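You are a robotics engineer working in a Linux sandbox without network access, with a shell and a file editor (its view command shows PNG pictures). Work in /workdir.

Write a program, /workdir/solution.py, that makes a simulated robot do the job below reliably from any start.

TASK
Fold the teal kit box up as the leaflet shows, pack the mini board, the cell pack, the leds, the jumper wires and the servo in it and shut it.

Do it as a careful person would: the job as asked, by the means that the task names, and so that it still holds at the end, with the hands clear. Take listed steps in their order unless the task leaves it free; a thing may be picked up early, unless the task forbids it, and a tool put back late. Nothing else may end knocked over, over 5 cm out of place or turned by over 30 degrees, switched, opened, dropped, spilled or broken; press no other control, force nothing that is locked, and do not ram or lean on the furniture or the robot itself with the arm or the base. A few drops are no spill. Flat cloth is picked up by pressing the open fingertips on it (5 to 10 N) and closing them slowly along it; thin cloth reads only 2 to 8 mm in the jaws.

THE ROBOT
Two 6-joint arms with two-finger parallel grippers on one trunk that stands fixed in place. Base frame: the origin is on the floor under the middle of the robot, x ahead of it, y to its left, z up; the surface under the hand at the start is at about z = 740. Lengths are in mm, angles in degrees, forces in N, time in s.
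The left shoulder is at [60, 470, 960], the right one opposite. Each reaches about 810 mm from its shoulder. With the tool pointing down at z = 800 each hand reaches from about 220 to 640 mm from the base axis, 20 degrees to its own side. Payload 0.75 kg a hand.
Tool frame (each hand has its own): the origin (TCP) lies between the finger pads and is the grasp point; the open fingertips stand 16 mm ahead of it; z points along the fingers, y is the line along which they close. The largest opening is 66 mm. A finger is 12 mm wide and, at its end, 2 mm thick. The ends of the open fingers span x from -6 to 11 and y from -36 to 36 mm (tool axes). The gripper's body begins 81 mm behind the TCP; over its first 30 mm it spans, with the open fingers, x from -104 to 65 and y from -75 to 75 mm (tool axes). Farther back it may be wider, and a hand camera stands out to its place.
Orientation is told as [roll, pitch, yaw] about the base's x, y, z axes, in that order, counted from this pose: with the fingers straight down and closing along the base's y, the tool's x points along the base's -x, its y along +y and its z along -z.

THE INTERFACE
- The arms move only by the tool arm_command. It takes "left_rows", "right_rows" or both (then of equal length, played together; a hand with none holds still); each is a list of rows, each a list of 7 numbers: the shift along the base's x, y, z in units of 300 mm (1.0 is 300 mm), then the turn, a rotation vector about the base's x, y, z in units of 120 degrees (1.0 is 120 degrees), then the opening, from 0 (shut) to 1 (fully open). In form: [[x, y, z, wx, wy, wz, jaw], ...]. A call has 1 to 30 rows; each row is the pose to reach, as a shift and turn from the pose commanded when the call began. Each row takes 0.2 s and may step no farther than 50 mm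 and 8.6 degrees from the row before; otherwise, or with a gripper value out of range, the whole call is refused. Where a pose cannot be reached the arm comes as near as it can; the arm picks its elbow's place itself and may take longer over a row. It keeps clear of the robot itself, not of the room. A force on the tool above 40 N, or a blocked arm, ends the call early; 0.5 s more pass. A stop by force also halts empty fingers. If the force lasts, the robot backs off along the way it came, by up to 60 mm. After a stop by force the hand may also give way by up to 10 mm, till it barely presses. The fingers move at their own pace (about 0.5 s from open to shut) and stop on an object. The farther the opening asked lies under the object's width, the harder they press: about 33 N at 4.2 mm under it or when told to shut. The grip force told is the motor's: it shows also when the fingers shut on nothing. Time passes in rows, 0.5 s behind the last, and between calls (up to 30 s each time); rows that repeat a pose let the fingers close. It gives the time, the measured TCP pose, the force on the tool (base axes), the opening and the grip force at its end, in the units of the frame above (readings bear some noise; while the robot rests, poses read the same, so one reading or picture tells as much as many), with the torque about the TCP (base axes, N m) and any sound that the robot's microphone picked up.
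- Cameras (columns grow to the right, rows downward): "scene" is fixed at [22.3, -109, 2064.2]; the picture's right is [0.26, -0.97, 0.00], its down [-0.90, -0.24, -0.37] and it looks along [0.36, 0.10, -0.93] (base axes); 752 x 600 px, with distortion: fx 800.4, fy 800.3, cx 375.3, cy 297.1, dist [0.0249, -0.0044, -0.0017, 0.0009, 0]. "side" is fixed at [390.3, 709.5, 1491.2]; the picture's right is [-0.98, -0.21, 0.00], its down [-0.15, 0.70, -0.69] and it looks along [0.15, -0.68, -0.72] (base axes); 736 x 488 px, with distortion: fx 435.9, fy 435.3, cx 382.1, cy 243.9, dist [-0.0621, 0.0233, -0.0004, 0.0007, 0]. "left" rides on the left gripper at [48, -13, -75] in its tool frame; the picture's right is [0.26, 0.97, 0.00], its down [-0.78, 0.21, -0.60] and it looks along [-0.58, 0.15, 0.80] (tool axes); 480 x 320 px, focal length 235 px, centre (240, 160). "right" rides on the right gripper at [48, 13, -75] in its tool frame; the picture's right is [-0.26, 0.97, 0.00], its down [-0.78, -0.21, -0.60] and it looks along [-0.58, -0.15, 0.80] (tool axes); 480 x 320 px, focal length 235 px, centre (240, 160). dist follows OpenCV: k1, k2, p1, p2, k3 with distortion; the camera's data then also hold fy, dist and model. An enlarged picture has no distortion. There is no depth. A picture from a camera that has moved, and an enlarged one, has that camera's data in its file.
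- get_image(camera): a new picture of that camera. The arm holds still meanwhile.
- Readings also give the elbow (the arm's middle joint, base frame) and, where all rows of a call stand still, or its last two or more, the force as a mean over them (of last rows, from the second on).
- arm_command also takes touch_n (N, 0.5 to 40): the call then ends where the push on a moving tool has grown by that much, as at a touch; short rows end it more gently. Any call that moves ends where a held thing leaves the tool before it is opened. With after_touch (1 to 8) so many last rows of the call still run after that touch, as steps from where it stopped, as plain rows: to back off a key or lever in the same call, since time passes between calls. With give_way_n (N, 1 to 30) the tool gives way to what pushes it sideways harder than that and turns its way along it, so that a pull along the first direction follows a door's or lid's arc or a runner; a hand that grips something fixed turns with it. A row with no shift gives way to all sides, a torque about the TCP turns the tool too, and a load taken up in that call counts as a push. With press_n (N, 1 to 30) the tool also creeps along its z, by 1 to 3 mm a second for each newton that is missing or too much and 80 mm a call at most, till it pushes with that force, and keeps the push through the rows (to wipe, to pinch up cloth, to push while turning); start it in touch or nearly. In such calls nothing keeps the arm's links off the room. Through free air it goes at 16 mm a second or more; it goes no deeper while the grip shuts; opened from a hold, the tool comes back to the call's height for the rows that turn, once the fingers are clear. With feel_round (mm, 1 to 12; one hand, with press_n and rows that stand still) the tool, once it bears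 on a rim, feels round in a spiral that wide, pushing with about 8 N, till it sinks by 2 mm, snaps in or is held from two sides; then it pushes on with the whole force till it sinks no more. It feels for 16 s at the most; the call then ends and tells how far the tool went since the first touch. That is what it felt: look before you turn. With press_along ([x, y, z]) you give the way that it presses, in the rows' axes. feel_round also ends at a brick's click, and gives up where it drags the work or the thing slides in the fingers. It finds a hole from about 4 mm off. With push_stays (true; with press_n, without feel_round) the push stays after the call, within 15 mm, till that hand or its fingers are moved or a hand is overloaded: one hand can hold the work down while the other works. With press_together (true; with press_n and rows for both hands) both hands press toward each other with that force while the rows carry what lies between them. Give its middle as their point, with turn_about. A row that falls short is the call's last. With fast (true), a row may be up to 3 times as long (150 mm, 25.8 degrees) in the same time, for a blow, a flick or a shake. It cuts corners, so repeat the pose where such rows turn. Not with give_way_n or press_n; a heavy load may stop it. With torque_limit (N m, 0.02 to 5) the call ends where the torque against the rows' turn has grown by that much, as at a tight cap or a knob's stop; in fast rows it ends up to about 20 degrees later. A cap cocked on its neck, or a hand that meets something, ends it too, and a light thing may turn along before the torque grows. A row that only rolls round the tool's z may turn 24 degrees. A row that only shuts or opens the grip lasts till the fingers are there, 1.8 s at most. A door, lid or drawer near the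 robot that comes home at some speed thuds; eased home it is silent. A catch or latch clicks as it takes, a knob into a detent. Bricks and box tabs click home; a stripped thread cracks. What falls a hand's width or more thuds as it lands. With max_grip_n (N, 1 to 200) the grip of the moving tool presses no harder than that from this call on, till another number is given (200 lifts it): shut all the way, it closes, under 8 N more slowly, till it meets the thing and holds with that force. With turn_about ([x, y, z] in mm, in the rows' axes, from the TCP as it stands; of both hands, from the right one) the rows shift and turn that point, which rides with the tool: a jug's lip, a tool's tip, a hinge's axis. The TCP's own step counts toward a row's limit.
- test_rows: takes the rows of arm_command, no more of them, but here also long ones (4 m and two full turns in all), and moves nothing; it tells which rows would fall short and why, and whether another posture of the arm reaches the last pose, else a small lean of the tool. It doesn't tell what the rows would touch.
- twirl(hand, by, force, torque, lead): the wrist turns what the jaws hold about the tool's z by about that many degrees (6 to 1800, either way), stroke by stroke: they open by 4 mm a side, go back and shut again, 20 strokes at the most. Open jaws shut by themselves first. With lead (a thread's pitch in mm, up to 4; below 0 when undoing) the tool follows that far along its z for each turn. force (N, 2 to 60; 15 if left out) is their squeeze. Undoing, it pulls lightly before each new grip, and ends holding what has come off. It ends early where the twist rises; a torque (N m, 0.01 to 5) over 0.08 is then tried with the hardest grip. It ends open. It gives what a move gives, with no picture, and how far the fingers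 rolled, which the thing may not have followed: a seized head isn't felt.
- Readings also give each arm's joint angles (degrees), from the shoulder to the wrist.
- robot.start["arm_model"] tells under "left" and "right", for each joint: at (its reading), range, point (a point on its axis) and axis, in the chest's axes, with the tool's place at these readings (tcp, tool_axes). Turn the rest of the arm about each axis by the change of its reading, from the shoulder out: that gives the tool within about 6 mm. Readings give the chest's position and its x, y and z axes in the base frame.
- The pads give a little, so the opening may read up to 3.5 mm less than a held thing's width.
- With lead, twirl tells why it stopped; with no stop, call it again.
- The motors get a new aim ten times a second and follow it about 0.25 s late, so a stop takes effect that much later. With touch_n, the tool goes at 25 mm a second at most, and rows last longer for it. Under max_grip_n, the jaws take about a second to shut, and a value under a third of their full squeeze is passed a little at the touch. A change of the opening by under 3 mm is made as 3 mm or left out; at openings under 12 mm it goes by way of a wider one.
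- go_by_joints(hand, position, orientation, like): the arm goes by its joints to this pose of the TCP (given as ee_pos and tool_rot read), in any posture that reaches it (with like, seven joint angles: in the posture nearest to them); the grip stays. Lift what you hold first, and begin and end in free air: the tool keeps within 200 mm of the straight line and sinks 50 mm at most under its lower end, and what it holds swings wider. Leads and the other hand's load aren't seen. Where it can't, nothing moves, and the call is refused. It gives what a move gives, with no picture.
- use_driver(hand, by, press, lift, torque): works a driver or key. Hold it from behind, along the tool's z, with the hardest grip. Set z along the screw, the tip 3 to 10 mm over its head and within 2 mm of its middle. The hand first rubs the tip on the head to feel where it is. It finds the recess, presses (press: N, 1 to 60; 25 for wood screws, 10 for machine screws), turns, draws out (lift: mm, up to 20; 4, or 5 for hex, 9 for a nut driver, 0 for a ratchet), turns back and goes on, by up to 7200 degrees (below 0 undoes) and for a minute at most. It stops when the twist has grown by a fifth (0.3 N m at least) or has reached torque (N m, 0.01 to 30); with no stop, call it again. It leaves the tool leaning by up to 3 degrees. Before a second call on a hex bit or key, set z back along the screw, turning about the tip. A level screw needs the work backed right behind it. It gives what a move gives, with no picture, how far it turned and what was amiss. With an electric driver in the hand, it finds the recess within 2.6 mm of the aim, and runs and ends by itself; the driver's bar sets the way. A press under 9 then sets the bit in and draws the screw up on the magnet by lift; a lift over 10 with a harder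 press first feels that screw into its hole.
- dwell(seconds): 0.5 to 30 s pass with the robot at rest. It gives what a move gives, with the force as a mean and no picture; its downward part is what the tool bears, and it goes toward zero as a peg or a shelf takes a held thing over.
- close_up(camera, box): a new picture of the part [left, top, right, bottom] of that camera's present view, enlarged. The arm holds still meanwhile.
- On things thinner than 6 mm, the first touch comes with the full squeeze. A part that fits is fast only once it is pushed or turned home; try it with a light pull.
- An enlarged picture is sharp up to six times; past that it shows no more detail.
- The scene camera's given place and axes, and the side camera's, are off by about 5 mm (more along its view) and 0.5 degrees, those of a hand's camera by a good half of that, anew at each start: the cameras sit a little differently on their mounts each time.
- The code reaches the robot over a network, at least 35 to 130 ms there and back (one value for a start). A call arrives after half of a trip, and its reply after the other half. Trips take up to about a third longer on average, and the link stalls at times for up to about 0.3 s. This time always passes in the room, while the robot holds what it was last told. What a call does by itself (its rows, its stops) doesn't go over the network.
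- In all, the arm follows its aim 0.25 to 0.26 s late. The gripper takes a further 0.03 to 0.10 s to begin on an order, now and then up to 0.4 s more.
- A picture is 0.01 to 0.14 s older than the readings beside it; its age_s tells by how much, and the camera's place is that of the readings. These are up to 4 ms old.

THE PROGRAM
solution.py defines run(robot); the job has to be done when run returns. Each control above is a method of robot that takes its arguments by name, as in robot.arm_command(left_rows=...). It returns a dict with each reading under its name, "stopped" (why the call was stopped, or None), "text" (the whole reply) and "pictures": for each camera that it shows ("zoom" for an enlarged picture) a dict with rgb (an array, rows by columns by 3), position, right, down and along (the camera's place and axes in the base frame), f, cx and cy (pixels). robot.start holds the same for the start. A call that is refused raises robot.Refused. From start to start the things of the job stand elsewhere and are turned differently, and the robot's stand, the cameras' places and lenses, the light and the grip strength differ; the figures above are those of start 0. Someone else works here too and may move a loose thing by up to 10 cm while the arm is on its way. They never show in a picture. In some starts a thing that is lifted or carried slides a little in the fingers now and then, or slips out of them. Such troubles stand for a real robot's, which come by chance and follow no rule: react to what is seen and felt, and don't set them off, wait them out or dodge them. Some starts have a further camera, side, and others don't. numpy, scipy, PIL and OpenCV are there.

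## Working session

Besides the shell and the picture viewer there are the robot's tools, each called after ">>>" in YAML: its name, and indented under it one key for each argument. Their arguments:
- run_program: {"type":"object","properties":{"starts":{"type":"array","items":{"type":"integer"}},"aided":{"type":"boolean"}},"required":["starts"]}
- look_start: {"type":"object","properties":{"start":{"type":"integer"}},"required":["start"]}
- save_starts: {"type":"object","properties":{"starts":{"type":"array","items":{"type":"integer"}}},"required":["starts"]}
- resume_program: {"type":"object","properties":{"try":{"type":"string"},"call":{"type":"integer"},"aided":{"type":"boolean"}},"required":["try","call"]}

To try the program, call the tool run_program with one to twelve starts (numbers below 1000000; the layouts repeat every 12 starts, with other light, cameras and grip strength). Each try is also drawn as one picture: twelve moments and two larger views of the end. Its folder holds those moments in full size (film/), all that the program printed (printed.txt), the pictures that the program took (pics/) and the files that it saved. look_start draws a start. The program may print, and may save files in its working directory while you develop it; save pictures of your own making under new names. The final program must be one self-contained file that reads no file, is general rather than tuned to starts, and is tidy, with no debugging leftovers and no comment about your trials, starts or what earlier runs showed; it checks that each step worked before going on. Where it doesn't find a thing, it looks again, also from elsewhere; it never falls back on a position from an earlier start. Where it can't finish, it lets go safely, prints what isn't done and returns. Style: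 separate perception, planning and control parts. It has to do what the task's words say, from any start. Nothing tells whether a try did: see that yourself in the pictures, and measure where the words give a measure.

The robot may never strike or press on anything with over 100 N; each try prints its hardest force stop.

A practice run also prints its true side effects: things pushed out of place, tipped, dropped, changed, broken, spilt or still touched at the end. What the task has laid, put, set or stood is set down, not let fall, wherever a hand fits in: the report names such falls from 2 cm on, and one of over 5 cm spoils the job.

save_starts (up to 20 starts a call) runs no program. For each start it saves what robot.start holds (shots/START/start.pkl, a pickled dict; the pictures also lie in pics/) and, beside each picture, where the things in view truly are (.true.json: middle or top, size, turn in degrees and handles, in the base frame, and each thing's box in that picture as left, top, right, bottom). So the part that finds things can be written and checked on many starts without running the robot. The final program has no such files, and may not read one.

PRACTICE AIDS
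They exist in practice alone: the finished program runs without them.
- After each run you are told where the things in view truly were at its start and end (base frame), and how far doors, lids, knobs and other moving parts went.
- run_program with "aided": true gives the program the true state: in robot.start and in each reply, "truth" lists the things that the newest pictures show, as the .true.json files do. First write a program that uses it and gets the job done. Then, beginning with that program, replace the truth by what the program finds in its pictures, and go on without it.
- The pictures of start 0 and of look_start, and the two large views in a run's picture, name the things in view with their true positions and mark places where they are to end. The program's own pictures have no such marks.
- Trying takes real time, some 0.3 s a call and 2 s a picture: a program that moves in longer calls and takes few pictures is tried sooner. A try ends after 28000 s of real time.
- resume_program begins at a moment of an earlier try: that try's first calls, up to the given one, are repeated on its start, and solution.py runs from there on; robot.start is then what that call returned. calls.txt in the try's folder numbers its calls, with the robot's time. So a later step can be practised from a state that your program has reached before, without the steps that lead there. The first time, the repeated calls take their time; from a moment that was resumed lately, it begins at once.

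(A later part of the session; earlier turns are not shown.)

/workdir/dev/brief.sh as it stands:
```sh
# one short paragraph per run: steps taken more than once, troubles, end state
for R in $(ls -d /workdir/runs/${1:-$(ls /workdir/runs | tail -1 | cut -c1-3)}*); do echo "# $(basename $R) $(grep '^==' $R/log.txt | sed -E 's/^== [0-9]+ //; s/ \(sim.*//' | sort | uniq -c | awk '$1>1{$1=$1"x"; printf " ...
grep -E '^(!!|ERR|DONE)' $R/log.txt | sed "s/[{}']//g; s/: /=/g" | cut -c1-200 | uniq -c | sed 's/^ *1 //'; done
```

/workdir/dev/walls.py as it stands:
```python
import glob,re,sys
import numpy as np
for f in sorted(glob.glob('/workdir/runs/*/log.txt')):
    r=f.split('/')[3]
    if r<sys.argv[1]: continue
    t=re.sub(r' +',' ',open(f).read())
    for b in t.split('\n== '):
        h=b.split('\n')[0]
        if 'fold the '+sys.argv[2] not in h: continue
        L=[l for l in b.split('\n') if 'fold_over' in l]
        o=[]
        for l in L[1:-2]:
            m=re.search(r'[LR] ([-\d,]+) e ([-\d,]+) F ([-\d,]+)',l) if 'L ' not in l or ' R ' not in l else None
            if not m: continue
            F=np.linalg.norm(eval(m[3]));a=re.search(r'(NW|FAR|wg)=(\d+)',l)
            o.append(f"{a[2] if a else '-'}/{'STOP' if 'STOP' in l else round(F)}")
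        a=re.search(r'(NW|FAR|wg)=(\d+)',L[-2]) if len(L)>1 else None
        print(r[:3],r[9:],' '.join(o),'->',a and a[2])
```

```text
truly, at the start (base frame, mm): teal kit box middle [472.0, 147.0, 741.0], turned -18.0 degrees; mini board middle [519.0, -233.0, 748.0], turned 2.0 degrees; teal kit box inside top [473.0, 149.0, 743.0], turned -18.0 degrees; cell pack middle [499.0, -135.0, 748.0], turned 92.0 degrees; leds middle [392.0, -204.0, 748.0], turned 14.0 degrees; jumper wires middle [671.0, -125.0, 748.0], turned 53.0 degrees; servo middle [617.0, -212.0, 749.0], turned 166.0 degrees; teal kit box left front ear middle [324.0, 83.0, 741.0], turned to -0.0 degrees (shut 90.0, open 0.0); teal kit box left side middle [358.0, 185.0, 741.0], turned to 0.0 degrees (shut 90.0, open 0.0); teal kit box front wall middle [437.0, 42.0, 741.0], turned to -0.0 degrees (shut 90.0, open 0.0); teal kit box wall top middle [427.0, 11.0, 741.0], turned to -0.0 degrees (shut 90.0, open 0.0); teal kit box left back ear middle [392.0, 287.0, 741.0], turned to 0.0 degrees (shut 90.0, open 0.0); teal kit box inner wall middle [417.0, -19.0, 741.0], turned to -0.0 degrees (shut 90.0, open 0.0); teal kit box back wall middle [507.0, 252.0, 741.0], turned to -0.0 degrees (shut 90.0, open 0.0); teal kit box right front ear middle [553.0, 7.0, 741.0], turned to -0.0 degrees (shut 90.0, open 0.0); teal kit box right side middle [587.0, 109.0, 741.0], turned to -0.0 degrees (shut 90.0, open 0.0)
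truly, at the end (base frame, mm): teal kit box middle [399.0, -123.0, 741.0], turned 1.0 degrees; mini board middle [356.0, -88.0, 751.0], turned 90.0 degrees; teal kit box inside top [399.0, -121.0, 743.0], turned 1.0 degrees; cell pack middle [443.0, -152.0, 751.0], turned -89.0 degrees; leds middle [405.0, -158.0, 751.0], turned -94.0 degrees; jumper wires middle [405.0, -86.0, 751.0], turned 91.0 degrees; servo middle [355.0, -157.0, 752.0], turned 91.0 degrees; purple keycap middle [395.0, 542.0, 746.0], turned -92.0 degrees; orange keycap middle [395.0, 493.0, 746.0], turned -87.0 degrees; blue keycap middle [447.0, 543.0, 746.0], turned -94.0 degrees; white keycap middle [447.0, 593.0, 746.0], turned -96.0 degrees; red keycap middle [447.0, 493.0, 746.0], turned -90.0 degrees; yellow keycap middle [499.0, 543.0, 746.0], turned -83.0 degrees; pink keycap middle [499.0, 592.0, 746.0], turned -89.0 degrees; keypad case middle [495.0, 713.0, 757.0], turned -90.0 degrees; brass knob middle [565.0, 572.0, 748.0], turned -90.0 degrees
truly, parts that move: teal kit box left front ear turns from 90 (shut) to 0 (open) degrees: -0 at the start, -78.6 to 171.5 on the way, 89.6 at the end; teal kit box left side turns from 90 (shut) to 0 (open) degrees: 0 at the start, 0 to 161.5 on the way, 89.6 at the end; teal kit box front wall turns from 90 (shut) to 0 (open) degrees: -0 at the start, -0 to 90.5 on the way, 89.5 at the end; teal kit box wall top turns from 90 (shut) to 0 (open) degrees: -0 at the start, -0.1 to 98.3 on the way, 89.1 at the end; teal kit box left back ear turns from 90 (shut) to 0 (open) degrees: 0 at the start, -78.6 to 165.4 on the way, 89.5 at the end; teal kit box inner wall turns from 90 (shut) to 0 (open) degrees: -0 at the start, -1 to 110.5 on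 the way, 90.2 at the end; teal kit box back wall turns from 90 (shut) to 0 (open) degrees: -0 at the start, -0.1 to 90.4 on the way, 87.9 at the end; teal kit box right front ear turns from 90 (shut) to 0 (open) degrees: -0 at the start, -78.8 to 165.9 on the way, 89.6 at the end

start 372: the program ran to its end; ended at 1001 s after 633 calls; force stops 0; side effects: none; picture: runs/079_start372/film.png
truly, at the start (base frame, mm): teal kit box middle [443.0, 68.0, 741.0], turned 9.0 degrees; mini board middle [384.0, -216.0, 748.0], turned -107.0 degrees; teal kit box inside top [443.0, 70.0, 743.0], turned 9.0 degrees; cell pack middle [647.0, -316.0, 748.0], turned -90.0 degrees; leds middle [450.0, -325.0, 748.0], turned -126.0 degrees; jumper wires middle [676.0, -205.0, 748.0], turned 17.0 degrees; servo middle [485.0, -204.0, 749.0], turned 90.0 degrees; teal kit box left side middle [324.0, 50.0, 741.0], turned to 0.0 degrees (shut 90.0, open 0.0); teal kit box left back ear middle [308.0, 156.0, 741.0], turned to 0.0 degrees (shut 90.0, open 0.0); teal kit box left front ear middle [340.0, -56.0, 741.0], turned to -0.0 degrees (shut 90.0, open 0.0); teal kit box inner wall middle [470.0, -105.0, 741.0], turned to -0.0 degrees (shut 90.0, open 0.0); teal kit box wall top middle [465.0, -73.0, 741.0], turned to -0.0 degrees (shut 90.0, open 0.0); teal kit box back wall middle [426.0, 178.0, 741.0], turned to -0.0 degrees (shut 90.0, open 0.0); teal kit box front wall middle [460.0, -41.0, 741.0], turned to -0.0 degrees (shut 90.0, open 0.0); teal kit box left lid wing middle [302.0, 269.0, 741.0], turned to 0.0 degrees (shut 90.0, open 0.0); teal kit box lid middle [410.0, 282.0, 741.0], turned to 0.0 degrees (shut 90.0, open 0.0)
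truly, at the end (base frame, mm): teal kit box middle [408.0, -138.0, 741.0], turned -1.0 degrees; mini board middle [370.0, -104.0, 751.0], turned 88.0 degrees; teal kit box inside top [408.0, -136.0, 743.0], turned -1.0 degrees; cell pack middle [455.0, -160.0, 751.0], turned -90.0 degrees; leds middle [413.0, -173.0, 751.0], turned -90.0 degrees; jumper wires middle [422.0, -105.0, 751.0], turned 89.0 degrees; servo middle [366.0, -174.0, 752.0], turned 89.0 degrees; green keycap middle [395.0, 542.0, 746.0], turned -88.0 degrees; purple keycap middle [395.0, 492.0, 746.0], turned -92.0 degrees; white keycap middle [447.0, 542.0, 746.0], turned -96.0 degrees; orange keycap middle [395.0, 442.0, 746.0], turned -87.0 degrees; blue keycap middle [447.0, 492.0, 746.0], turned -94.0 degrees; red keycap middle [447.0, 442.0, 746.0], turned -90.0 degrees; pink keycap middle [499.0, 542.0, 746.0], turned -89.0 degrees; yellow keycap middle [499.0, 492.0, 746.0], turned -83.0 degrees; keypad case middle [495.0, 662.0, 757.0], turned -90.0 degrees
truly, parts that move: teal kit box left side turns from 90 (shut) to 0 (open) degrees: 0 at the start, 0 to 161.5 on the way, 89.7 at the end; teal kit box left back ear turns from 90 (shut) to 0 (open) degrees: 0 at the start, -78.6 to 166 on the way, 89.5 at the end; teal kit box left front ear turns from 90 (shut) to 0 (open) degrees: -0 at the start, -77.6 to 169.3 on the way, 89.6 at the end; teal kit box inner wall turns from 90 (shut) to 0 (open) degrees: -0 at the start, -0 to 109.2 on the way, 91.7 at the end; teal kit box wall top turns from 90 (shut) to 0 (open) degrees: -0 at the start, -0.1 to 98 on the way, 87.6 at the end; teal kit box back wall turns from 90 (shut) to 0 (open) degrees: -0 at the start, -0.1 to 90.4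 on the way, 87.9 at the end; teal kit box front wall turns from 90 (shut) to 0 (open) degrees: -0 at the start, -0 to 90.4 on the way, 89.5 at the end; teal kit box left lid wing turns from 90 (shut) to 0 (open) degrees: 0 at the start, 0 to 172 on the way, 91.2 at the end

start 373: the program ran to its end; ended at 916 s after 605 calls; force stops 0; side effects: none; picture: runs/079_start373/film.png
truly, at the start (base frame, mm): teal kit box middle [393.0, 57.0, 741.0], turned 0.0 degrees; mini board middle [374.0, -249.0, 748.0], turned 89.0 degrees; teal kit box inside top [393.0, 58.0, 743.0], turned 0.0 degrees; cell pack middle [541.0, -192.0, 748.0], turned -86.0 degrees; leds middle [306.0, -263.0, 748.0], turned -120.0 degrees; jumper wires middle [489.0, -269.0, 748.0], turned -23.0 degrees; servo middle [565.0, -290.0, 749.0], turned 101.0 degrees; teal kit box left front ear middle [271.0, -50.0, 741.0], turned to -0.0 degrees (shut 90.0, open 0.0); teal kit box left side middle [272.0, 58.0, 741.0], turned to 0.0 degrees (shut 90.0, open 0.0); teal kit box front wall middle [392.0, -54.0, 741.0], turned to -0.0 degrees (shut 90.0, open 0.0); teal kit box wall top middle [392.0, -86.0, 741.0], turned to -0.0 degrees (shut 90.0, open 0.0); teal kit box inner wall middle [391.0, -118.0, 741.0], turned to -0.0 degrees (shut 90.0, open 0.0); teal kit box left back ear middle [273.0, 165.0, 741.0], turned to 0.0 degrees (shut 90.0, open 0.0); teal kit box back wall middle [394.0, 168.0, 741.0], turned to -0.0 degrees (shut 90.0, open 0.0); teal kit box right front ear middle [512.0, -52.0, 741.0], turned to -0.0 degrees (shut 90.0, open 0.0); teal kit box right side middle [513.0, 56.0, 741.0], turned to -0.0 degrees (shut 90.0, open 0.0)
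truly, at the end (base frame, mm): teal kit box middle [404.0, -129.0, 741.0], turned 0.0 degrees; mini board middle [367.0, -99.0, 751.0], turned 91.0 degrees; teal kit box inside top [404.0, -127.0, 743.0], turned 0.0 degrees; cell pack middle [448.0, -161.0, 751.0], turned -90.0 degrees; leds middle [405.0, -166.0, 751.0], turned -91.0 degrees; jumper wires middle [415.0, -99.0, 751.0], turned -90.0 degrees; servo middle [362.0, -164.0, 752.0], turned 90.0 degrees; green keycap middle [295.0, 542.0, 746.0], turned -88.0 degrees; white keycap middle [347.0, 543.0, 746.0], turned -96.0 degrees; purple keycap middle [295.0, 492.0, 746.0], turned -92.0 degrees; blue keycap middle [347.0, 493.0, 746.0], turned -94.0 degrees; pink keycap middle [399.0, 542.0, 746.0], turned -89.0 degrees; yellow keycap middle [399.0, 493.0, 746.0], turned -83.0 degrees; orange keycap middle [295.0, 443.0, 746.0], turned -87.0 degrees; red keycap middle [347.0, 443.0, 746.0], turned -90.0 degrees; brass knob middle [465.0, 522.0, 748.0], turned -90.0 degrees
truly, parts that move: teal kit box left front ear turns from 90 (shut) to 0 (open) degrees: -0 at the start, -76.7 to 165 on the way, 89.6 at the end; teal kit box left side turns from 90 (shut) to 0 (open) degrees: 0 at the start, 0 to 161.8 on the way, 90.8 at the end; teal kit box front wall turns from 90 (shut) to 0 (open) degrees: -0 at the start, -0 to 90.4 on the way, 89.5 at the end; teal kit box wall top turns from 90 (shut) to 0 (open) degrees: -0 at the start, -0.2 to 98.5 on the way, 89 at the end; teal kit box inner wall turns from 90 (shut) to 0 (open) degrees: -0 at the start, -1.4 to 108.2 on the way, 90.3 at the end; teal kit box left back ear turns from 90 (shut) to 0 (open) degrees: 0 at the start, -78.8 to 165.9 on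 the way, 89.5 at the end; teal kit box back wall turns from 90 (shut) to 0 (open) degrees: -0 at the start, -0.1 to 90.4 on the way, 88 at the end; teal kit box right front ear turns from 90 (shut) to 0 (open) degrees: -0 at the start, -78.8 to 166.1 on the way, 89.6 at the end

start 374: the program ran to its end; ended at 955 s after 643 calls; force stops 0; side effects: none; picture: runs/079_start374/film.png
truly, at the start (base frame, mm): teal kit box middle [349.0, 37.0, 741.0], turned -27.0 degrees; mini board middle [294.0, -330.0, 748.0], turned -123.0 degrees; teal kit box inside top [349.0, 39.0, 743.0], turned -27.0 degrees; cell pack middle [311.0, -251.0, 748.0], turned 6.0 degrees; leds middle [389.0, -261.0, 748.0], turned -54.0 degrees; jumper wires middle [439.0, -334.0, 748.0], turned 14.0 degrees; servo middle [602.0, -218.0, 749.0], turned -34.0 degrees; teal kit box front wall middle [299.0, -62.0, 741.0], turned to -0.0 degrees (shut 90.0, open 0.0); teal kit box wall top middle [284.0, -91.0, 741.0], turned to -0.0 degrees (shut 90.0, open 0.0); teal kit box left front ear middle [193.0, -5.0, 741.0], turned to -0.0 degrees (shut 90.0, open 0.0); teal kit box left side middle [241.0, 91.0, 741.0], turned to 0.0 degrees (shut 90.0, open 0.0); teal kit box inner wall middle [270.0, -119.0, 741.0], turned to -0.0 degrees (shut 90.0, open 0.0); teal kit box right front ear middle [408.0, -113.0, 741.0], turned to -0.0 degrees (shut 90.0, open 0.0); teal kit box right side middle [456.0, -17.0, 741.0], turned to -0.0 degrees (shut 90.0, open 0.0); teal kit box back wall middle [398.0, 136.0, 741.0], turned to -0.0 degrees (shut 90.0, open 0.0); teal kit box left back ear middle [289.0, 188.0, 741.0], turned to 0.0 degrees (shut 90.0, open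 0.0)
truly, at the end (base frame, mm): teal kit box middle [405.0, -126.0, 741.0], turned 1.0 degrees; mini board middle [365.0, -95.0, 751.0], turned -89.0 degrees; teal kit box inside top [405.0, -124.0, 743.0], turned 1.0 degrees; cell pack middle [453.0, -157.0, 751.0], turned 91.0 degrees; leds middle [410.0, -158.0, 751.0], turned 91.0 degrees; jumper wires middle [418.0, -93.0, 751.0], turned 91.0 degrees; servo middle [365.0, -164.0, 752.0], turned -89.0 degrees; green keycap middle [295.0, 542.0, 746.0], turned -88.0 degrees; white keycap middle [347.0, 543.0, 746.0], turned -96.0 degrees; purple keycap middle [295.0, 492.0, 746.0], turned -92.0 degrees; blue keycap middle [347.0, 493.0, 746.0], turned -94.0 degrees; pink keycap middle [399.0, 542.0, 746.0], turned -89.0 degrees; orange keycap middle [295.0, 443.0, 746.0], turned -87.0 degrees; yellow keycap middle [399.0, 493.0, 746.0], turned -83.0 degrees; keypad case middle [395.0, 663.0, 757.0], turned -90.0 degrees; red keycap middle [347.0, 443.0, 746.0], turned -90.0 degrees
truly, parts that move: teal kit box front wall turns from 90 (shut) to 0 (open) degrees: -0 at the start, -0 to 90.4 on the way, 89.5 at the end; teal kit box wall top turns from 90 (shut) to 0 (open) degrees: -0 at the start, -0.1 to 98.3 on the way, 90.1 at the end; teal kit box left front ear turns from 90 (shut) to 0 (open) degrees: -0 at the start, -78.8 to 166.5 on the way, 89.6 at the end; teal kit box left side turns from 90 (shut) to 0 (open) degrees: 0 at the start, 0 to 161.7 on the way, 89.7 at the end; teal kit box inner wall turns from 90 (shut) to 0 (open) degrees: -0 at the start, -0.9 to 108.5 on the way, 89.2 at the end; teal kit box right front ear turns from 90 (shut) to 0 (open) degrees: -0 at the start, -78.9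 to 167.4 on the way, 89.6 at the end; teal kit box right side turns from 90 (shut) to 0 (open) degrees: -0 at the start, -0 to 162 on the way, 89.7 at the end; teal kit box back wall turns from 90 (shut) to 0 (open) degrees: -0 at the start, -0.1 to 90.4 on the way, 87.9 at the end

start 375: the program ran to its end; ended at 995 s after 648 calls; force stops 0; side effects: none; picture: runs/079_start375/film.png
truly, at the start (base frame, mm): teal kit box middle [418.0, -10.0, 741.0], turned 15.0 degrees; mini board middle [305.0, -261.0, 748.0], turned -114.0 degrees; teal kit box inside top [418.0, -8.0, 743.0], turned 15.0 degrees; cell pack middle [378.0, -361.0, 748.0], turned 47.0 degrees; leds middle [527.0, -285.0, 748.0], turned 68.0 degrees; jumper wires middle [276.0, -380.0, 748.0], turned -96.0 degrees; servo middle [467.0, -368.0, 749.0], turned 82.0 degrees; teal kit box left side middle [301.0, -40.0, 741.0], turned to 0.0 degrees (shut 90.0, open 0.0); teal kit box left back ear middle [275.0, 64.0, 741.0], turned to 0.0 degrees (shut 90.0, open 0.0); teal kit box left front ear middle [329.0, -144.0, 741.0], turned to -0.0 degrees (shut 90.0, open 0.0); teal kit box back wall middle [390.0, 97.0, 741.0], turned to -0.0 degrees (shut 90.0, open 0.0); teal kit box left lid wing middle [257.0, 175.0, 741.0], turned to 0.0 degrees (shut 90.0, open 0.0); teal kit box front wall middle [446.0, -117.0, 741.0], turned to -0.0 degrees (shut 90.0, open 0.0); teal kit box wall top middle [454.0, -149.0, 741.0], turned to -0.0 degrees (shut 90.0, open 0.0); teal kit box lid middle [364.0, 199.0, 741.0], turned to 0.0 degrees (shut 90.0, open 0.0); teal kit box inner wall middle [462.0, -179.0, 741.0], turned to -0.0 degrees (shut 90.0, open 0.0)
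truly, at the end (base frame, mm): teal kit box middle [404.0, -125.0, 741.0], turned 1.0 degrees; mini board middle [369.0, -91.0, 751.0], turned 91.0 degrees; teal kit box inside top [404.0, -123.0, 743.0], turned 1.0 degrees; cell pack middle [451.0, -160.0, 751.0], turned 91.0 degrees; leds middle [408.0, -164.0, 751.0], turned 91.0 degrees; jumper wires middle [418.0, -94.0, 751.0], turned -87.0 degrees; servo middle [358.0, -160.0, 752.0], turned 90.0 degrees; keypad case middle [395.0, 563.0, 757.0], turned -90.0 degrees; green keycap middle [295.0, 442.0, 746.0], turned -88.0 degrees; white keycap middle [347.0, 443.0, 746.0], turned -96.0 degrees; pink keycap middle [399.0, 442.0, 746.0], turned -89.0 degrees; purple keycap middle [295.0, 392.0, 746.0], turned -92.0 degrees; blue keycap middle [347.0, 393.0, 746.0], turned -94.0 degrees; yellow keycap middle [399.0, 393.0, 746.0], turned -83.0 degrees; brass knob middle [465.0, 422.0, 748.0], turned -90.0 degrees; orange keycap middle [295.0, 343.0, 746.0], turned -87.0 degrees
truly, parts that move: teal kit box left side turns from 90 (shut) to 0 (open) degrees: 0 at the start, 0 to 161.7 on the way, 89.7 at the end; teal kit box left back ear turns from 90 (shut) to 0 (open) degrees: 0 at the start, -78.8 to 165.3 on the way, 89.5 at the end; teal kit box left front ear turns from 90 (shut) to 0 (open) degrees: -0 at the start, -76.3 to 165.3 on the way, 89.6 at the end; teal kit box back wall turns from 90 (shut) to 0 (open) degrees: -0 at the start, -0.1 to 90.4 on the way, 87.9 at the end; teal kit box left lid wing turns from 90 (shut) to 0 (open) degrees: 0 at the start, 0 to 172 on the way, 91.5 at the end; teal kit box front wall turns from 90 (shut) to 0 (open) degrees: -0 at the start, -0.1 to 90.4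 on the way, 89.5 at the end; teal kit box wall top turns from 90 (shut) to 0 (open) degrees: -0 at the start, -0.2 to 98.2 on the way, 88.3 at the end; teal kit box lid turns from 90 (shut) to 0 (open) degrees: 0 at the start, -0.1 to 94 on the way, 94 at the end
pack the servo: the servo is not in the fingers

start 376: the program ran to its end; ended at 1003 s after 675 calls; force stops 0; side effects: none; picture: runs/079_start376/film.png
truly, at the start (base frame, mm): teal kit box middle [438.0, 108.0, 741.0], turned 13.0 degrees; mini board middle [393.0, -211.0, 748.0], turned -26.0 degrees; teal kit box inside top [437.0, 110.0, 743.0], turned 13.0 degrees; cell pack middle [513.0, -192.0, 748.0], turned -170.0 degrees; leds middle [639.0, -224.0, 748.0], turned 82.0 degrees; jumper wires middle [629.0, -72.0, 748.0], turned -138.0 degrees; servo middle [306.0, -224.0, 749.0], turned -157.0 degrees; teal kit box left side middle [320.0, 81.0, 741.0], turned to 0.0 degrees (shut 90.0, open 0.0); teal kit box left back ear middle [296.0, 185.0, 741.0], turned to 0.0 degrees (shut 90.0, open 0.0); teal kit box left front ear middle [346.0, -24.0, 741.0], turned to -0.0 degrees (shut 90.0, open 0.0); teal kit box back wall middle [412.0, 216.0, 741.0], turned to -0.0 degrees (shut 90.0, open 0.0); teal kit box front wall middle [463.0, 1.0, 741.0], turned to -0.0 degrees (shut 90.0, open 0.0); teal kit box wall top middle [471.0, -31.0, 741.0], turned to -0.0 degrees (shut 90.0, open 0.0); teal kit box left lid wing middle [281.0, 297.0, 741.0], turned to 0.0 degrees (shut 90.0, open 0.0); teal kit box inner wall middle [478.0, -62.0, 741.0], turned to -0.0 degrees (shut 90.0, open 0.0); teal kit box right side middle [555.0, 136.0, 741.0], turned to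 -0.0 degrees (shut 90.0, open 0.0)
truly, at the end (base frame, mm): teal kit box middle [406.0, -133.0, 741.0], turned 0.0 degrees; mini board middle [367.0, -101.0, 751.0], turned 91.0 degrees; teal kit box inside top [406.0, -131.0, 743.0], turned 0.0 degrees; cell pack middle [451.0, -163.0, 751.0], turned -90.0 degrees; leds middle [405.0, -169.0, 751.0], turned 90.0 degrees; jumper wires middle [416.0, -103.0, 751.0], turned 90.0 degrees; servo middle [357.0, -169.0, 752.0], turned -90.0 degrees; purple keycap middle [345.0, 542.0, 746.0], turned -92.0 degrees; green keycap middle [345.0, 592.0, 746.0], turned -88.0 degrees; orange keycap middle [345.0, 492.0, 746.0], turned -87.0 degrees; blue keycap middle [397.0, 542.0, 746.0], turned -94.0 degrees; white keycap middle [397.0, 592.0, 746.0], turned -96.0 degrees; red keycap middle [397.0, 492.0, 746.0], turned -90.0 degrees; yellow keycap middle [449.0, 542.0, 746.0], turned -83.0 degrees; pink keycap middle [449.0, 592.0, 746.0], turned -89.0 degrees; keypad case middle [445.0, 712.0, 757.0], turned -90.0 degrees
truly, parts that move: teal kit box left side turns from 90 (shut) to 0 (open) degrees: 0 at the start, 0 to 161.5 on the way, 89.6 at the end; teal kit box left back ear turns from 90 (shut) to 0 (open) degrees: 0 at the start, -78.8 to 166.1 on the way, 89.5 at the end; teal kit box left front ear turns from 90 (shut) to 0 (open) degrees: -0 at the start, -78.5 to 166.8 on the way, 89.6 at the end; teal kit box back wall turns from 90 (shut) to 0 (open) degrees: -0 at the start, -0.1 to 90.4 on the way, 87.9 at the end; teal kit box front wall turns from 90 (shut) to 0 (open) degrees: -0 at the start, -0 to 90.4 on the way, 89.5 at the end; teal kit box wall top turns from 90 (shut) to 0 (open) degrees: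 -0 at the start, -0.1 to 97.7 on the way, 88.8 at the end; teal kit box left lid wing turns from 90 (shut) to 0 (open) degrees: 0 at the start, 0 to 172 on the way, 91.4 at the end; teal kit box inner wall turns from 90 (shut) to 0 (open) degrees: -0 at the start, -0.6 to 108.7 on the way, 90.5 at the end

start 377: the program ran to its end; ended at 924 s after 602 calls; force stops 0; side effects: none; picture: runs/079_start377/film.png
truly, at the start (base frame, mm): teal kit box middle [485.0, 54.0, 741.0], turned -9.0 degrees; mini board middle [351.0, -267.0, 748.0], turned 45.0 degrees; teal kit box inside top [485.0, 56.0, 743.0], turned -9.0 degrees; cell pack middle [464.0, -201.0, 748.0], turned 157.0 degrees; leds middle [620.0, -282.0, 748.0], turned 96.0 degrees; jumper wires middle [468.0, -364.0, 748.0], turned 36.0 degrees; servo middle [512.0, -284.0, 749.0], turned -125.0 degrees; teal kit box left side middle [365.0, 72.0, 741.0], turned to 0.0 degrees (shut 90.0, open 0.0); teal kit box left front ear middle [349.0, -34.0, 741.0], turned to -0.0 degrees (shut 90.0, open 0.0); teal kit box front wall middle [468.0, -55.0, 741.0], turned to -0.0 degrees (shut 90.0, open 0.0); teal kit box left back ear middle [382.0, 179.0, 741.0], turned to 0.0 degrees (shut 90.0, open 0.0); teal kit box wall top middle [463.0, -87.0, 741.0], turned to -0.0 degrees (shut 90.0, open 0.0); teal kit box inner wall middle [458.0, -119.0, 741.0], turned to -0.0 degrees (shut 90.0, open 0.0); teal kit box back wall middle [501.0, 164.0, 741.0], turned to -0.0 degrees (shut 90.0, open 0.0); teal kit box right side middle [604.0, 36.0, 741.0], turned to -0.0 degrees (shut 90.0, open 0.0); teal kit box right front ear middle [587.0, -70.0, 741.0], turned to -0.0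 degrees (shut 90.0, open 0.0)
truly, at the end (base frame, mm): teal kit box middle [411.0, -129.0, 741.0], turned 1.0 degrees; mini board middle [374.0, -93.0, 751.0], turned -89.0 degrees; teal kit box inside top [411.0, -128.0, 743.0], turned 1.0 degrees; cell pack middle [460.0, -156.0, 751.0], turned 91.0 degrees; leds middle [415.0, -167.0, 751.0], turned 92.0 degrees; jumper wires middle [424.0, -95.0, 751.0], turned 92.0 degrees; servo middle [367.0, -164.0, 752.0], turned -90.0 degrees; green keycap middle [345.0, 492.0, 746.0], turned -88.0 degrees; white keycap middle [397.0, 492.0, 746.0], turned -96.0 degrees; purple keycap middle [345.0, 442.0, 746.0], turned -92.0 degrees; blue keycap middle [397.0, 442.0, 746.0], turned -94.0 degrees; pink keycap middle [449.0, 492.0, 746.0], turned -89.0 degrees; orange keycap middle [345.0, 392.0, 746.0], turned -87.0 degrees; yellow keycap middle [449.0, 442.0, 746.0], turned -83.0 degrees; red keycap middle [397.0, 392.0, 746.0], turned -90.0 degrees; brass knob middle [515.0, 472.0, 748.0], turned -90.0 degrees
truly, parts that move: teal kit box left side turns from 90 (shut) to 0 (open) degrees: 0 at the start, 0 to 161.9 on the way, 90.1 at the end; teal kit box left front ear turns from 90 (shut) to 0 (open) degrees: -0 at the start, -78.8 to 166.3 on the way, 89.6 at the end; teal kit box front wall turns from 90 (shut) to 0 (open) degrees: -0 at the start, -0 to 90.4 on the way, 89.5 at the end; teal kit box left back ear turns from 90 (shut) to 0 (open) degrees: 0 at the start, -78.8 to 164.8 on the way, 89.5 at the end; teal kit box wall top turns from 90 (shut) to 0 (open) degrees: -0 at the start, -0.2 to 97.9 on the way, 90.1 at the end; teal kit box inner wall turns from 90 (shut) to 0 (open) degrees: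 -0 at the start, -1 to 109.4 on the way, 89.2 at the end; teal kit box back wall turns from 90 (shut) to 0 (open) degrees: -0 at the start, -0.1 to 90.4 on the way, 88 at the end; teal kit box right side turns from 90 (shut) to 0 (open) degrees: -0 at the start, -0 to 162 on the way, 89.7 at the end

start 378: the program ran to its end; ended at 876 s after 570 calls; force stops 0; side effects: none; picture: runs/079_start378/film.png
truly, at the start (base frame, mm): teal kit box middle [460.0, 51.0, 741.0], turned -7.0 degrees; mini board middle [296.0, -380.0, 748.0], turned -113.0 degrees; teal kit box inside top [460.0, 53.0, 743.0], turned -7.0 degrees; cell pack middle [621.0, -248.0, 748.0], turned -58.0 degrees; leds middle [452.0, -369.0, 748.0], turned 60.0 degrees; jumper wires middle [614.0, -358.0, 748.0], turned -109.0 degrees; servo middle [320.0, -274.0, 749.0], turned 125.0 degrees; teal kit box left front ear middle [328.0, -42.0, 741.0], turned to -0.0 degrees (shut 90.0, open 0.0); teal kit box left side middle [340.0, 65.0, 741.0], turned to 0.0 degrees (shut 90.0, open 0.0); teal kit box front wall middle [447.0, -59.0, 741.0], turned to -0.0 degrees (shut 90.0, open 0.0); teal kit box wall top middle [443.0, -91.0, 741.0], turned to -0.0 degrees (shut 90.0, open 0.0); teal kit box inner wall middle [440.0, -123.0, 741.0], turned to -0.0 degrees (shut 90.0, open 0.0); teal kit box left back ear middle [353.0, 172.0, 741.0], turned to 0.0 degrees (shut 90.0, open 0.0); teal kit box back wall middle [473.0, 161.0, 741.0], turned to -0.0 degrees (shut 90.0, open 0.0); teal kit box right front ear middle [567.0, -70.0, 741.0], turned to -0.0 degrees (shut 90.0, open 0.0); teal kit box right side middle [580.0, 37.0, 741.0], turned to -0.0 degrees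 (shut 90.0, open 0.0)
truly, at the end (base frame, mm): teal kit box middle [408.0, -127.0, 741.0], turned 0.0 degrees; mini board middle [369.0, -96.0, 751.0], turned -89.0 degrees; teal kit box inside top [408.0, -125.0, 743.0], turned 0.0 degrees; cell pack middle [455.0, -148.0, 751.0], turned -89.0 degrees; leds middle [408.0, -161.0, 751.0], turned 91.0 degrees; jumper wires middle [418.0, -92.0, 751.0], turned -90.0 degrees; servo middle [361.0, -164.0, 752.0], turned 90.0 degrees; green keycap middle [345.0, 492.0, 746.0], turned -88.0 degrees; white keycap middle [397.0, 493.0, 746.0], turned -96.0 degrees; purple keycap middle [345.0, 442.0, 746.0], turned -92.0 degrees; keypad case middle [445.0, 613.0, 757.0], turned -90.0 degrees; blue keycap middle [397.0, 443.0, 746.0], turned -94.0 degrees; pink keycap middle [449.0, 492.0, 746.0], turned -89.0 degrees; orange keycap middle [345.0, 393.0, 746.0], turned -87.0 degrees; yellow keycap middle [449.0, 443.0, 746.0], turned -83.0 degrees; red keycap middle [397.0, 393.0, 746.0], turned -90.0 degrees
truly, parts that move: teal kit box left front ear turns from 90 (shut) to 0 (open) degrees: -0 at the start, -76.7 to 164.9 on the way, 89.6 at the end; teal kit box left side turns from 90 (shut) to 0 (open) degrees: 0 at the start, 0 to 161.4 on the way, 89.6 at the end; teal kit box front wall turns from 90 (shut) to 0 (open) degrees: -0 at the start, -0 to 90.5 on the way, 89.5 at the end; teal kit box wall top turns from 90 (shut) to 0 (open) degrees: -0 at the start, -0.1 to 98.4 on the way, 87.9 at the end; teal kit box inner wall turns from 90 (shut) to 0 (open) degrees: -0 at the start, -1 to 110.2 on the way, 91.4 at the end; teal kit box left back ear turns from 90 (shut) to 0 (open) degrees: 0 at the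 start, -78.3 to 165.1 on the way, 89.5 at the end; teal kit box back wall turns from 90 (shut) to 0 (open) degrees: -0 at the start, -0.3 to 90.5 on the way, 87.9 at the end; teal kit box right front ear turns from 90 (shut) to 0 (open) degrees: -0 at the start, -78.8 to 166.4 on the way, 89.6 at the end

start 379: the program ran to its end; ended at 916 s after 596 calls; force stops 0; side effects: none; picture: runs/079_start379/film.png
truly, at the start (base frame, mm): teal kit box middle [408.0, 71.0, 741.0], turned -17.0 degrees; mini board middle [266.0, -293.0, 748.0], turned -140.0 degrees; teal kit box inside top [409.0, 73.0, 743.0], turned -17.0 degrees; cell pack middle [355.0, -231.0, 748.0], turned -18.0 degrees; leds middle [535.0, -279.0, 748.0], turned 28.0 degrees; jumper wires middle [507.0, -176.0, 748.0], turned 33.0 degrees; servo middle [459.0, -353.0, 749.0], turned 84.0 degrees; teal kit box left front ear middle [262.0, 2.0, 741.0], turned to -0.0 degrees (shut 90.0, open 0.0); teal kit box front wall middle [376.0, -35.0, 741.0], turned to -0.0 degrees (shut 90.0, open 0.0); teal kit box wall top middle [367.0, -66.0, 741.0], turned to -0.0 degrees (shut 90.0, open 0.0); teal kit box left side middle [293.0, 106.0, 741.0], turned to 0.0 degrees (shut 90.0, open 0.0); teal kit box inner wall middle [358.0, -97.0, 741.0], turned to -0.0 degrees (shut 90.0, open 0.0); teal kit box right front ear middle [493.0, -67.0, 741.0], turned to -0.0 degrees (shut 90.0, open 0.0); teal kit box left back ear middle [324.0, 209.0, 741.0], turned to 0.0 degrees (shut 90.0, open 0.0); teal kit box back wall middle [440.0, 177.0, 741.0], turned to -0.0 degrees (shut 90.0, open 0.0); teal kit box right side middle [524.0, 36.0, 741.0], turned to -0.0 degrees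 (shut 90.0, open 0.0)
truly, at the end (base frame, mm): teal kit box middle [401.0, -131.0, 741.0], turned 1.0 degrees; mini board middle [360.0, -100.0, 751.0], turned -90.0 degrees; teal kit box inside top [401.0, -129.0, 743.0], turned 1.0 degrees; cell pack middle [445.0, -158.0, 751.0], turned 92.0 degrees; leds middle [401.0, -166.0, 751.0], turned 91.0 degrees; jumper wires middle [410.0, -97.0, 751.0], turned -89.0 degrees; servo middle [354.0, -170.0, 752.0], turned 91.0 degrees; green keycap middle [295.0, 542.0, 746.0], turned -88.0 degrees; white keycap middle [347.0, 542.0, 746.0], turned -96.0 degrees; purple keycap middle [295.0, 492.0, 746.0], turned -92.0 degrees; blue keycap middle [347.0, 492.0, 746.0], turned -94.0 degrees; pink keycap middle [399.0, 542.0, 746.0], turned -89.0 degrees; orange keycap middle [295.0, 442.0, 746.0], turned -87.0 degrees; yellow keycap middle [399.0, 492.0, 746.0], turned -83.0 degrees; red keycap middle [347.0, 442.0, 746.0], turned -90.0 degrees; keypad case middle [395.0, 662.0, 757.0], turned -90.0 degrees
truly, parts that move: teal kit box left front ear turns from 90 (shut) to 0 (open) degrees: -0 at the start, -78.8 to 166.8 on the way, 89.6 at the end; teal kit box front wall turns from 90 (shut) to 0 (open) degrees: -0 at the start, -0 to 90.4 on the way, 89.5 at the end; teal kit box wall top turns from 90 (shut) to 0 (open) degrees: -0 at the start, -0.2 to 98.1 on the way, 89 at the end; teal kit box left side turns from 90 (shut) to 0 (open) degrees: 0 at the start, 0 to 161.8 on the way, 89.7 at the end; teal kit box inner wall turns from 90 (shut) to 0 (open) degrees: -0 at the start, -1 to 108.6 on the way, 90.3 at the end; teal kit box right front ear turns from 90 (shut) to 0 (open) degrees: -0 at the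 start, -78.8 to 166.1 on the way, 89.6 at the end; teal kit box left back ear turns from 90 (shut) to 0 (open) degrees: 0 at the start, -78.8 to 169.5 on the way, 89.5 at the end; teal kit box back wall turns from 90 (shut) to 0 (open) degrees: -0 at the start, -0.1 to 90.4 on the way, 87.9 at the end
```

```bash
cd /workdir; cp -r src src_079; sh dev/brief.sh 079 | cut -c1-200; python3 dev/walls.py 079 "near wing"; grep -h "look.*wg=" runs/079_start365/log.txt | cut -c1-120;  grep -h "shut_lid:439" runs/07[89]*/log.txt | cut -c1-120
```

```text
# 079_start360 
!! scene sees jumper wires [ 2.8 -1.1] 0 [70. 30. 16.]
DONE 602 sim 896 real 521 NW=90, nbe=90, BW=88, nfe=90, IW=91, FW=90, nwg=92, WT=89, LID=94, TK=86, fbe=90, FAR=90, fwg=92, ffe=90
# 079_start365 
!! scene sees servo None None None
DONE 610 sim 896 real 541 NW=90, nfe=90, nbe=90, FW=90, BW=88, WT=88, IW=91, nwg=88, FAR=90, LID=94, fbe=90, ffe=90, fwg=92, TK=86
# 079_start370 
DONE 613 sim 907 real 551 NW=90, nfe=90, FW=90, WT=89, nbe=90, BW=88, IW=90, FAR=90, ffe=90, LID=94, nwg=92, fbe=90, fwg=92, TK=86
# 079_start371 2x pack the jumper wires; 2x put the mini board aside; 
DONE 661 sim 1037 real 582 nfe=90, NW=90, FW=90, WT=89, nbe=90, IW=90, BW=88, ffe=90, FAR=90, nwg=94, LID=94, fbe=90, fwg=89, TK=86
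# 079_start372 3x fold the back wall; 
DONE 633 sim 1001 real 582 NW=90, nbe=90, nfe=90, IW=92, WT=88, BW=88, FW=90, nwg=91, LID=94, TK=86, fbe=90, FAR=90, fwg=90, ffe=90
# 079_start373 
DONE 605 sim 916 real 542 nfe=90, NW=91, FW=90, WT=89, IW=90, nbe=90, BW=88, ffe=90, FAR=90, LID=94, nwg=91, fbe=90, fwg=93, TK=86
# 079_start374 2x move the box for the near wall; 
DONE 643 sim 955 real 570 FW=90, WT=90, nfe=90, NW=90, IW=89, ffe=90, FAR=90, BW=88, nbe=90, LID=94, nwg=91, fbe=90, fwg=92, TK=86
# 079_start375 2x pack the servo; 
!! pack the servo=the servo is not in the fingers
DONE 648 sim 994 real 579 NW=90, nbe=90, nfe=90, BW=88, nwg=92, FW=90, WT=88, LID=94, IW=91, fbe=90, FAR=90, fwg=92, ffe=90, TK=86
# 079_start376 2x fold the far wing; 2x pack the leds; 
DONE 675 sim 1002 real 580 NW=90, nbe=90, nfe=90, BW=88, FW=90, WT=89, nwg=91, IW=90, FAR=90, TK=86, LID=94, fbe=90, fwg=94, ffe=90
# 079_start377 
!! scene sees leds [ 1.7 -2.9] 1 [48. 34. 17.]
DONE 602 sim 924 real 537 NW=90, nfe=90, FW=90, nbe=90, WT=90, IW=89, BW=88, FAR=90, ffe=90, LID=94, nwg=88, fbe=90, fwg=92, TK=85
# 079_start378 
!! scene sees servo None None None
DONE 570 sim 876 real 512 nfe=90, NW=90, FW=90, WT=88, IW=91, nbe=90, BW=88, ffe=90, FAR=90, LID=93, nwg=89, fbe=90, fwg=92, TK=87
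# 079_start379 
DONE 596 sim 916 real 533 nfe=90, FW=90, WT=89, NW=90, IW=90, ffe=90, nbe=90, BW=88, FAR=90, LID=94, nwg=92, fbe=90, fwg=93, TK=86
079 360 141/7 156/7 172/8 -/16 -> 93
079 365 142/8 157/9 172/14 -> 89
079 370 141/7 155/7 172/9 -/19 -> 92
079 371 141/8 153/7 169/6 172/11 -/20 -> 94
079 372 142/7 155/7 172/6 -/15 -> 92
079 373 140/7 155/7 172/9 -/16 -> 92
079 374 140/7 154/7 172/7 -/14 -> 92
079 375 139/9 154/8 172/7 -/17 -> 92
079 376 138/7 154/6 172/7 -/15 -> 92
079 377 141/9 156/7 172/13 -> 89
079 378 142/8 157/7 172/19 -> 89
079 379 140/7 156/7 172/6 -/18 -> 92
408 look [ 403.9 -141.2] -0.4 q0.78 err [ 2.6 -0.6 -0.2] nwg=89
433 look [ 404.7 -140. ] -0.2 q0.80 err [ 2.4 -0.3  0. ] fwg=93
  598 shut_lid:439 L -3,63,79 e -3,-4,1 F -4,5,4 | BW=90 nbe=90 LID=46 fbe=90 
  636 shut_lid:439 L -4,62,78 e -4,-5,1 F -3,4,5 | nbe=90 BW=90 LID=52 
  603 shut_lid:439 L -1,63,80 e -1,-3,3 F -3,5,4 | BW=90 LID=48 fbe=90 
  621 shut_lid:439 L -3,62,77 e -3,-4,0 F -4,5,3 | BW=90 nbe=90 LID=48 fbe=90 
  577 shut_lid:439 L -4,62,79 e -4,-4,1 F -3,5,5 | nbe=90 BW=90 LID=49 fbe=90 
  634 shut_lid:439 L -2,62,78 e -2,-5,1 F -3,5,4 | nbe=90 BW=90 LID=49 fbe=90 
  589 shut_lid:439 L -2,62,79 e -2,-4,2 F -3,6,4 | nbe=90 BW=90 LID=48 fbe=90 
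  565 shut_lid:439 L -2,63,79 e -2,-3,1 F -3,5,5 | nbe=90 BW=90 LID=47 fbe=90 
  579 shut_lid:439 L -3,61,79 e -3,-5,2 F -2,4,4 | BW=90 nbe=90 LID=49 fbe=90 
  608 shut_lid:439 L -2,62,80 e -2,-5,2 F -2,4,5 | BW=90 nbe=90 LID=48 fbe=90 
  592 shut_lid:439 L -2,62,80 e -2,-5,3 F -4,6,4 | nbe=90 BW=90 LID=48 fbe=90 
  583 shut_lid:439 L -3,62,79 e -3,-4,2 F -4,5,6 | nbe=90 BW=90 LID=49 fbe=90 
  591 shut_lid:439 L -2,62,80 e -2,-5,3 F -3,4,5 | nbe=90 BW=90 LID=50 fbe=90 
  594 shut_lid:439 L -2,63,79 e -2,-3,1 F -4,4,4 | BW=90 LID=47 fbe=90 
  642 shut_lid:439 L -3,64,79 e -3,-2,2 F -3,7,3 | BW=90 LID=46 
  614 shut_lid:439 L -2,62,80 e -2,-5,2 F -2,5,4 | nbe=90 WT=88 BW=90 LID=49 fbe=90 
  586 shut_lid:439 L -3,63,77 e -3,-3,-0 F -4,6,5 | BW=90 LID=50 fbe=90 
  624 shut_lid:439 L -2,62,78 e -2,-4,1 F -5,6,3 | BW=90 nbe=90 LID=47 fbe=90 
  629 shut_lid:439 L -4,61,77 e -4,-5,-0 F -4,5,5 | BW=90 LID=51 fbe=90 
  656 shut_lid:439 L -2,62,80 e -2,-5,3 F -2,4,4 | nbe=90 BW=90 LID=48 fbe=90 
  583 shut_lid:439 L -3,61,80 e -3,-5,3 F -2,4,5 | nbe=90 BW=90 LID=47 fbe=90 
  551 shut_lid:439 L -1,62,78 e -1,-5,1 F -3,4,4 | nbe=90 BW=90 LID=51 fbe=90 
  577 shut_lid:439 L -2,63,79 e -2,-4,1 F -4,5,4 | BW=90 LID=49 
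```

```bash
cd /workdir; n=$(grep -n "crease the tuck" runs/079_start372/log.txt | head -1 | cut -d: -f1); sed -n "$n,+54p" runs/079_start372/log.txt | cut -c1-170 | grep -v "clear_view"; n=$(grep -n "fold the far wing" runs/079_start376/log.txt | head -1 | cut -d: -f1); sed -n "$n,+44p" runs/079_start376/log.txt | cut -c1-170 | grep -v "clear_view"
```

```text
== 427 crease the tuck (sim 652 real 366)
  428 press:24 R 1,214,88 e 1,-1,-2 F -6,-7,0 | 
  429 look [ 387.3 -137.3] 0.4 q0.90 err [ 2.5 -0.2  0.6] 
  430 press:28 R 0,216,16 e 0,1,1 F -4,-6,3 | 
  431 press:29 R 0,217,4 e 0,2,1 F -4,-6,25 | 
  432 look [ 387.6 -136.6] 0.4 q0.86 err [ 2.8 -0.5  0.5] 
  433 lift_edge:113 L -1,317,16 e -1,1,-1 F 0,-1,2 | 
  434 lift_edge:114 L -2,317,8 e -2,1,2 F -5,4,17 | 
  435 lift_edge:120 L 1,313,8 e 1,3,2 F -8,11,15 | 
  436 lift_edge:122 L 1,310,8 e -0,-2,-0 F -4,12,4 R 0,217,4 e 1,3,1 F 1,-6,25 | 
  437 lift_edge:127 L 1,292,48 e -0,-1,2 F -2,11,5 | TK=52 
  438 lift_edge:130 L -0,316,39 e -0,1,-1 F 5,-4,-3 R 1,216,4 e 2,2,1 F -2,-4,21 | TK=23 
  439 crease_tuck:365 L 1,361,59 e 1,1,-1 F 4,-2,-3 | TK=46 
  440 crease_tuck:366 R 1,175,57 e 1,-1,-4 F 6,6,-3 | 
445 look [ 387.6 -136.4] 0.4 q0.90 err [ 2.9 -0.2  0.5] TK=46
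== 447 fold the back wall (sim 688 real 391)
  448 press:24 R -4,0,108 e -4,0,-2 F -5,-4,0 | 
  449 look [ 387.7 -136.2] 0.4 q0.89 err [ 3.  -0.1  0.5] 
  450 press:28 R -4,1,15 e -4,1,-1 F 1,0,2 | 
  451 press:29 R -3,2,5 e -3,2,2 F -5,-5,28 | box(402,-129,0 y0 t0) 
  452 look [ 388.8 -134.7] 0.5 q0.85 err [ 3.1 -0.6  0.6] 
  453 fold_back_wall:376 L -2,338,74 e -2,2,-3 F -3,2,4 | 
  456 fold_back_wall:382 L -0,317,169 e -0,2,-2 F 4,-2,-2 | LID=12 TK=48 
461 look [ 389.3 -134.3] 0.1 q0.79 err [ 2.5 -0.2  0.2] BW=2(-0) LID=30(12)
== 463 fold the back wall (sim 723 real 412)
  464 press:24 R -2,1,107 e -2,1,-3 F -4,-4,1 | 
  465 look [ 389.3 -134.3] 0.1 q0.77 err [ 2.5 -0.2  0.2] LID=30(12)
  466 press:28 R -3,-0,14 e -3,-0,-2 F 1,1,2 | 
  467 press:29 R -2,1,5 e -2,1,1 F -3,-4,30 | box(404,-127,0 y0 t0) 
  468 look [ 390.6 -132.2] 0.2 q0.75 err [ 2.8 -0.1  0.3] LID=29(12)
  469 fold_back_wall:376 L -3,336,74 e -3,-0,-3 F -3,2,3 | 
  472 fold_back_wall:382 L 0,315,170 e 0,0,-1 F 5,-2,-4 | LID=3 
477 look [ 392.4 -132.6] -0.6 q0.80 err [ 3.7 -0.5  0.5] BW=6(-0) LID=29(3) TK=45(49)
== 479 move the box for the lid (sim 758 real 438)
  480 tow:94 R -7,-79,91 e -2,-1,-2 F -1,-2,1 | 
  481 look [ 392.3 -132.6] -0.6 q0.80 err [ 3.5 -0.5  0.5] BW=6(-0) LID=29(3) TK=45(49)
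  482 tow:97 R -2,-79,44 e -2,-1,0 F -1,0,11 w8.5 | box(405,-130,0 y-1 t0) IW=92 
  483 tow:98 R -5,-83,45 e 0,1,1 F 5,4,1 w8.5 | box(402,-134,0 y-1 t0) 
  484 tow:100 R 0,-80,44 e 0,-2,0 F 2,2,-2 | 
  485 tow:101 R -4,-81,93 e 1,-1,-1 F -0,0,-3 | 
  488 look [ 389.2 -139.3] -0.5 q0.82 err [ 3.4 -0.2  0.6] BW=6(-0) LID=29(3) TK=45(49)
== 490 fold the back wall (sim 772 real 447)
  491 press:24 R -0,2,107 e -0,2,-3 F -4,-3,1 | 
  492 look [ 389.6 -139.2] -0.4 q0.78 err [ 3.8 -0.1  0.7] BW=6(-0) LID=29(3) TK=45(49)
  493 press:28 R -1,1,15 e -1,1,-1 F 1,1,2 | 
  494 press:29 R -1,2,5 e -1,2,1 F -1,-2,30 | box(404,-132,0 y-1 t0) 
  495 look [ 390.7 -137.6] -0.4 q0.78 err [ 3.  -0.5  0.8] BW=6(-0) LID=28(3) TK=45(49)
  496 fold_back_wall:376 L -3,337,74 e -3,0,-3 F -3,1,2 | 
== 452 fold the far wing (sim 660 real 372)
  454 press:24 R -46,205,86 e -1,-1,1 F 2,2,2 | 
  455 look [ 410.7 -126.3] -0.0 q0.98 err [-0.2 -1.  -0.6] 
  456 press:28 R -45,204,16 e 0,-2,0 F -4,-5,2 | 
  457 press:29 R -45,208,3 e 0,2,0 F -2,-3,25 | nbe=88 
  458 look [ 410.6 -125.8] -0.1 q0.98 err [-0.4 -0.5 -0.6] 
  459 lift_edge:113 L 107,219,12 e -3,0,-3 F 1,-1,2 | 
  460 lift_edge:114 L 108,219,5 e -3,-0,2 F -4,4,11 | 
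  461 lift_edge:120 L 105,219,5 e 1,0,1 F 15,-6,1 | 
  462 lift_edge:122 L 105,218,5 e -0,-1,0 F 17,-5,1 R -44,207,3 e 1,1,0 F -8,-4,23 | 
  463 lift_edge:127 L 93,220,37 e 2,2,-3 F 15,-2,2 | fwg=40 
  464 lift_edge:130 L 109,220,28 e -0,1,-2 F -10,6,1 R -44,207,3 e 1,2,-0 F -2,-5,23 | fwg=16 
  465 fold_over:157 L 104,249,6 e -0,3,-2 F 11,-3,0 | 
  466 fold_over:158 L 36,247,23 e -8,2,-10 F 8,-4,1 | fwg=157 
  467 fold_over:165 L 32,248,12 e -2,2,-4 F 5,0,12 | fwg=172 
  468 fold_over:170 L 71,247,39 e -1,1,-2 F -8,4,2 | fwg=89 
  469 fold_over:171 L 73,248,83 e 1,2,-2 F 2,-0,-2 | 
475 look [ 411.4 -124.6] 0.4 q0.91 err [-0.6 -1.2 -0.1] fwg=88
== 477 fold the far wing (sim 698 real 394)
  479 press:24 R -44,207,85 e 1,1,0 F 1,2,2 | 
  480 look [ 411.3 -124.5] 0.4 q0.94 err [-0.6 -1.2 -0.1] 
  481 press:28 R -44,208,17 e 1,2,2 F -2,-2,2 | 
  482 press:29 R -44,207,2 e 1,1,-0 F 0,-1,22 | nbe=88 
  483 look [ 411.3 -124.6] 0.4 q0.92 err [-0.6 -1.2 -0.2] 
  484 fold_wing:215 L 109,244,61 e -3,-1,-4 F 0,-0,2 | 
  485 fold_over:157 L 102,245,6 e -2,-1,-1 F 10,-5,-0 | 
  486 fold_over:158 L 32,246,21 e -12,0,-12 F 8,-3,-1 | fwg=162 
  487 fold_over:165 L 31,246,12 e -3,0,-1 F 1,2,17 | fwg=172 
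  488 fold_over:170 L 72,247,37 e -0,1,-3 F -8,4,1 | fwg=95 
  489 fold_over:171 L 71,249,79 e -2,3,-6 F -0,0,-3 | 
495 look [ 411.5 -124.6] 0.3 q0.94 err [-0.4 -1.2 -0.2] fwg=95
== 497 crease the tuck (sim 729 real 415)
  498 press:24 R -0,216,87 e -0,1,-3 F -6,-8,1 | 
  499 look [ 411.5 -124.6] 0.3 q0.97 err [-0.4 -1.2 -0.3] 
  500 press:28 R -1,217,13 e -1,2,-2 F -6,-6,3 | 
  501 press:29 R -0,218,2 e -0,3,-0 F -4,-3,20 | 
  502 look [ 411.6 -124.6] 0.3 q0.97 err [-0.4 -1.2 -0.3] 
  503 lift_edge:113 L -5,318,15 e -5,1,-2 F 1,-2,3 | 
  504 lift_edge:114 L -5,319,8 e -5,2,2 F -4,4,15 | 
```

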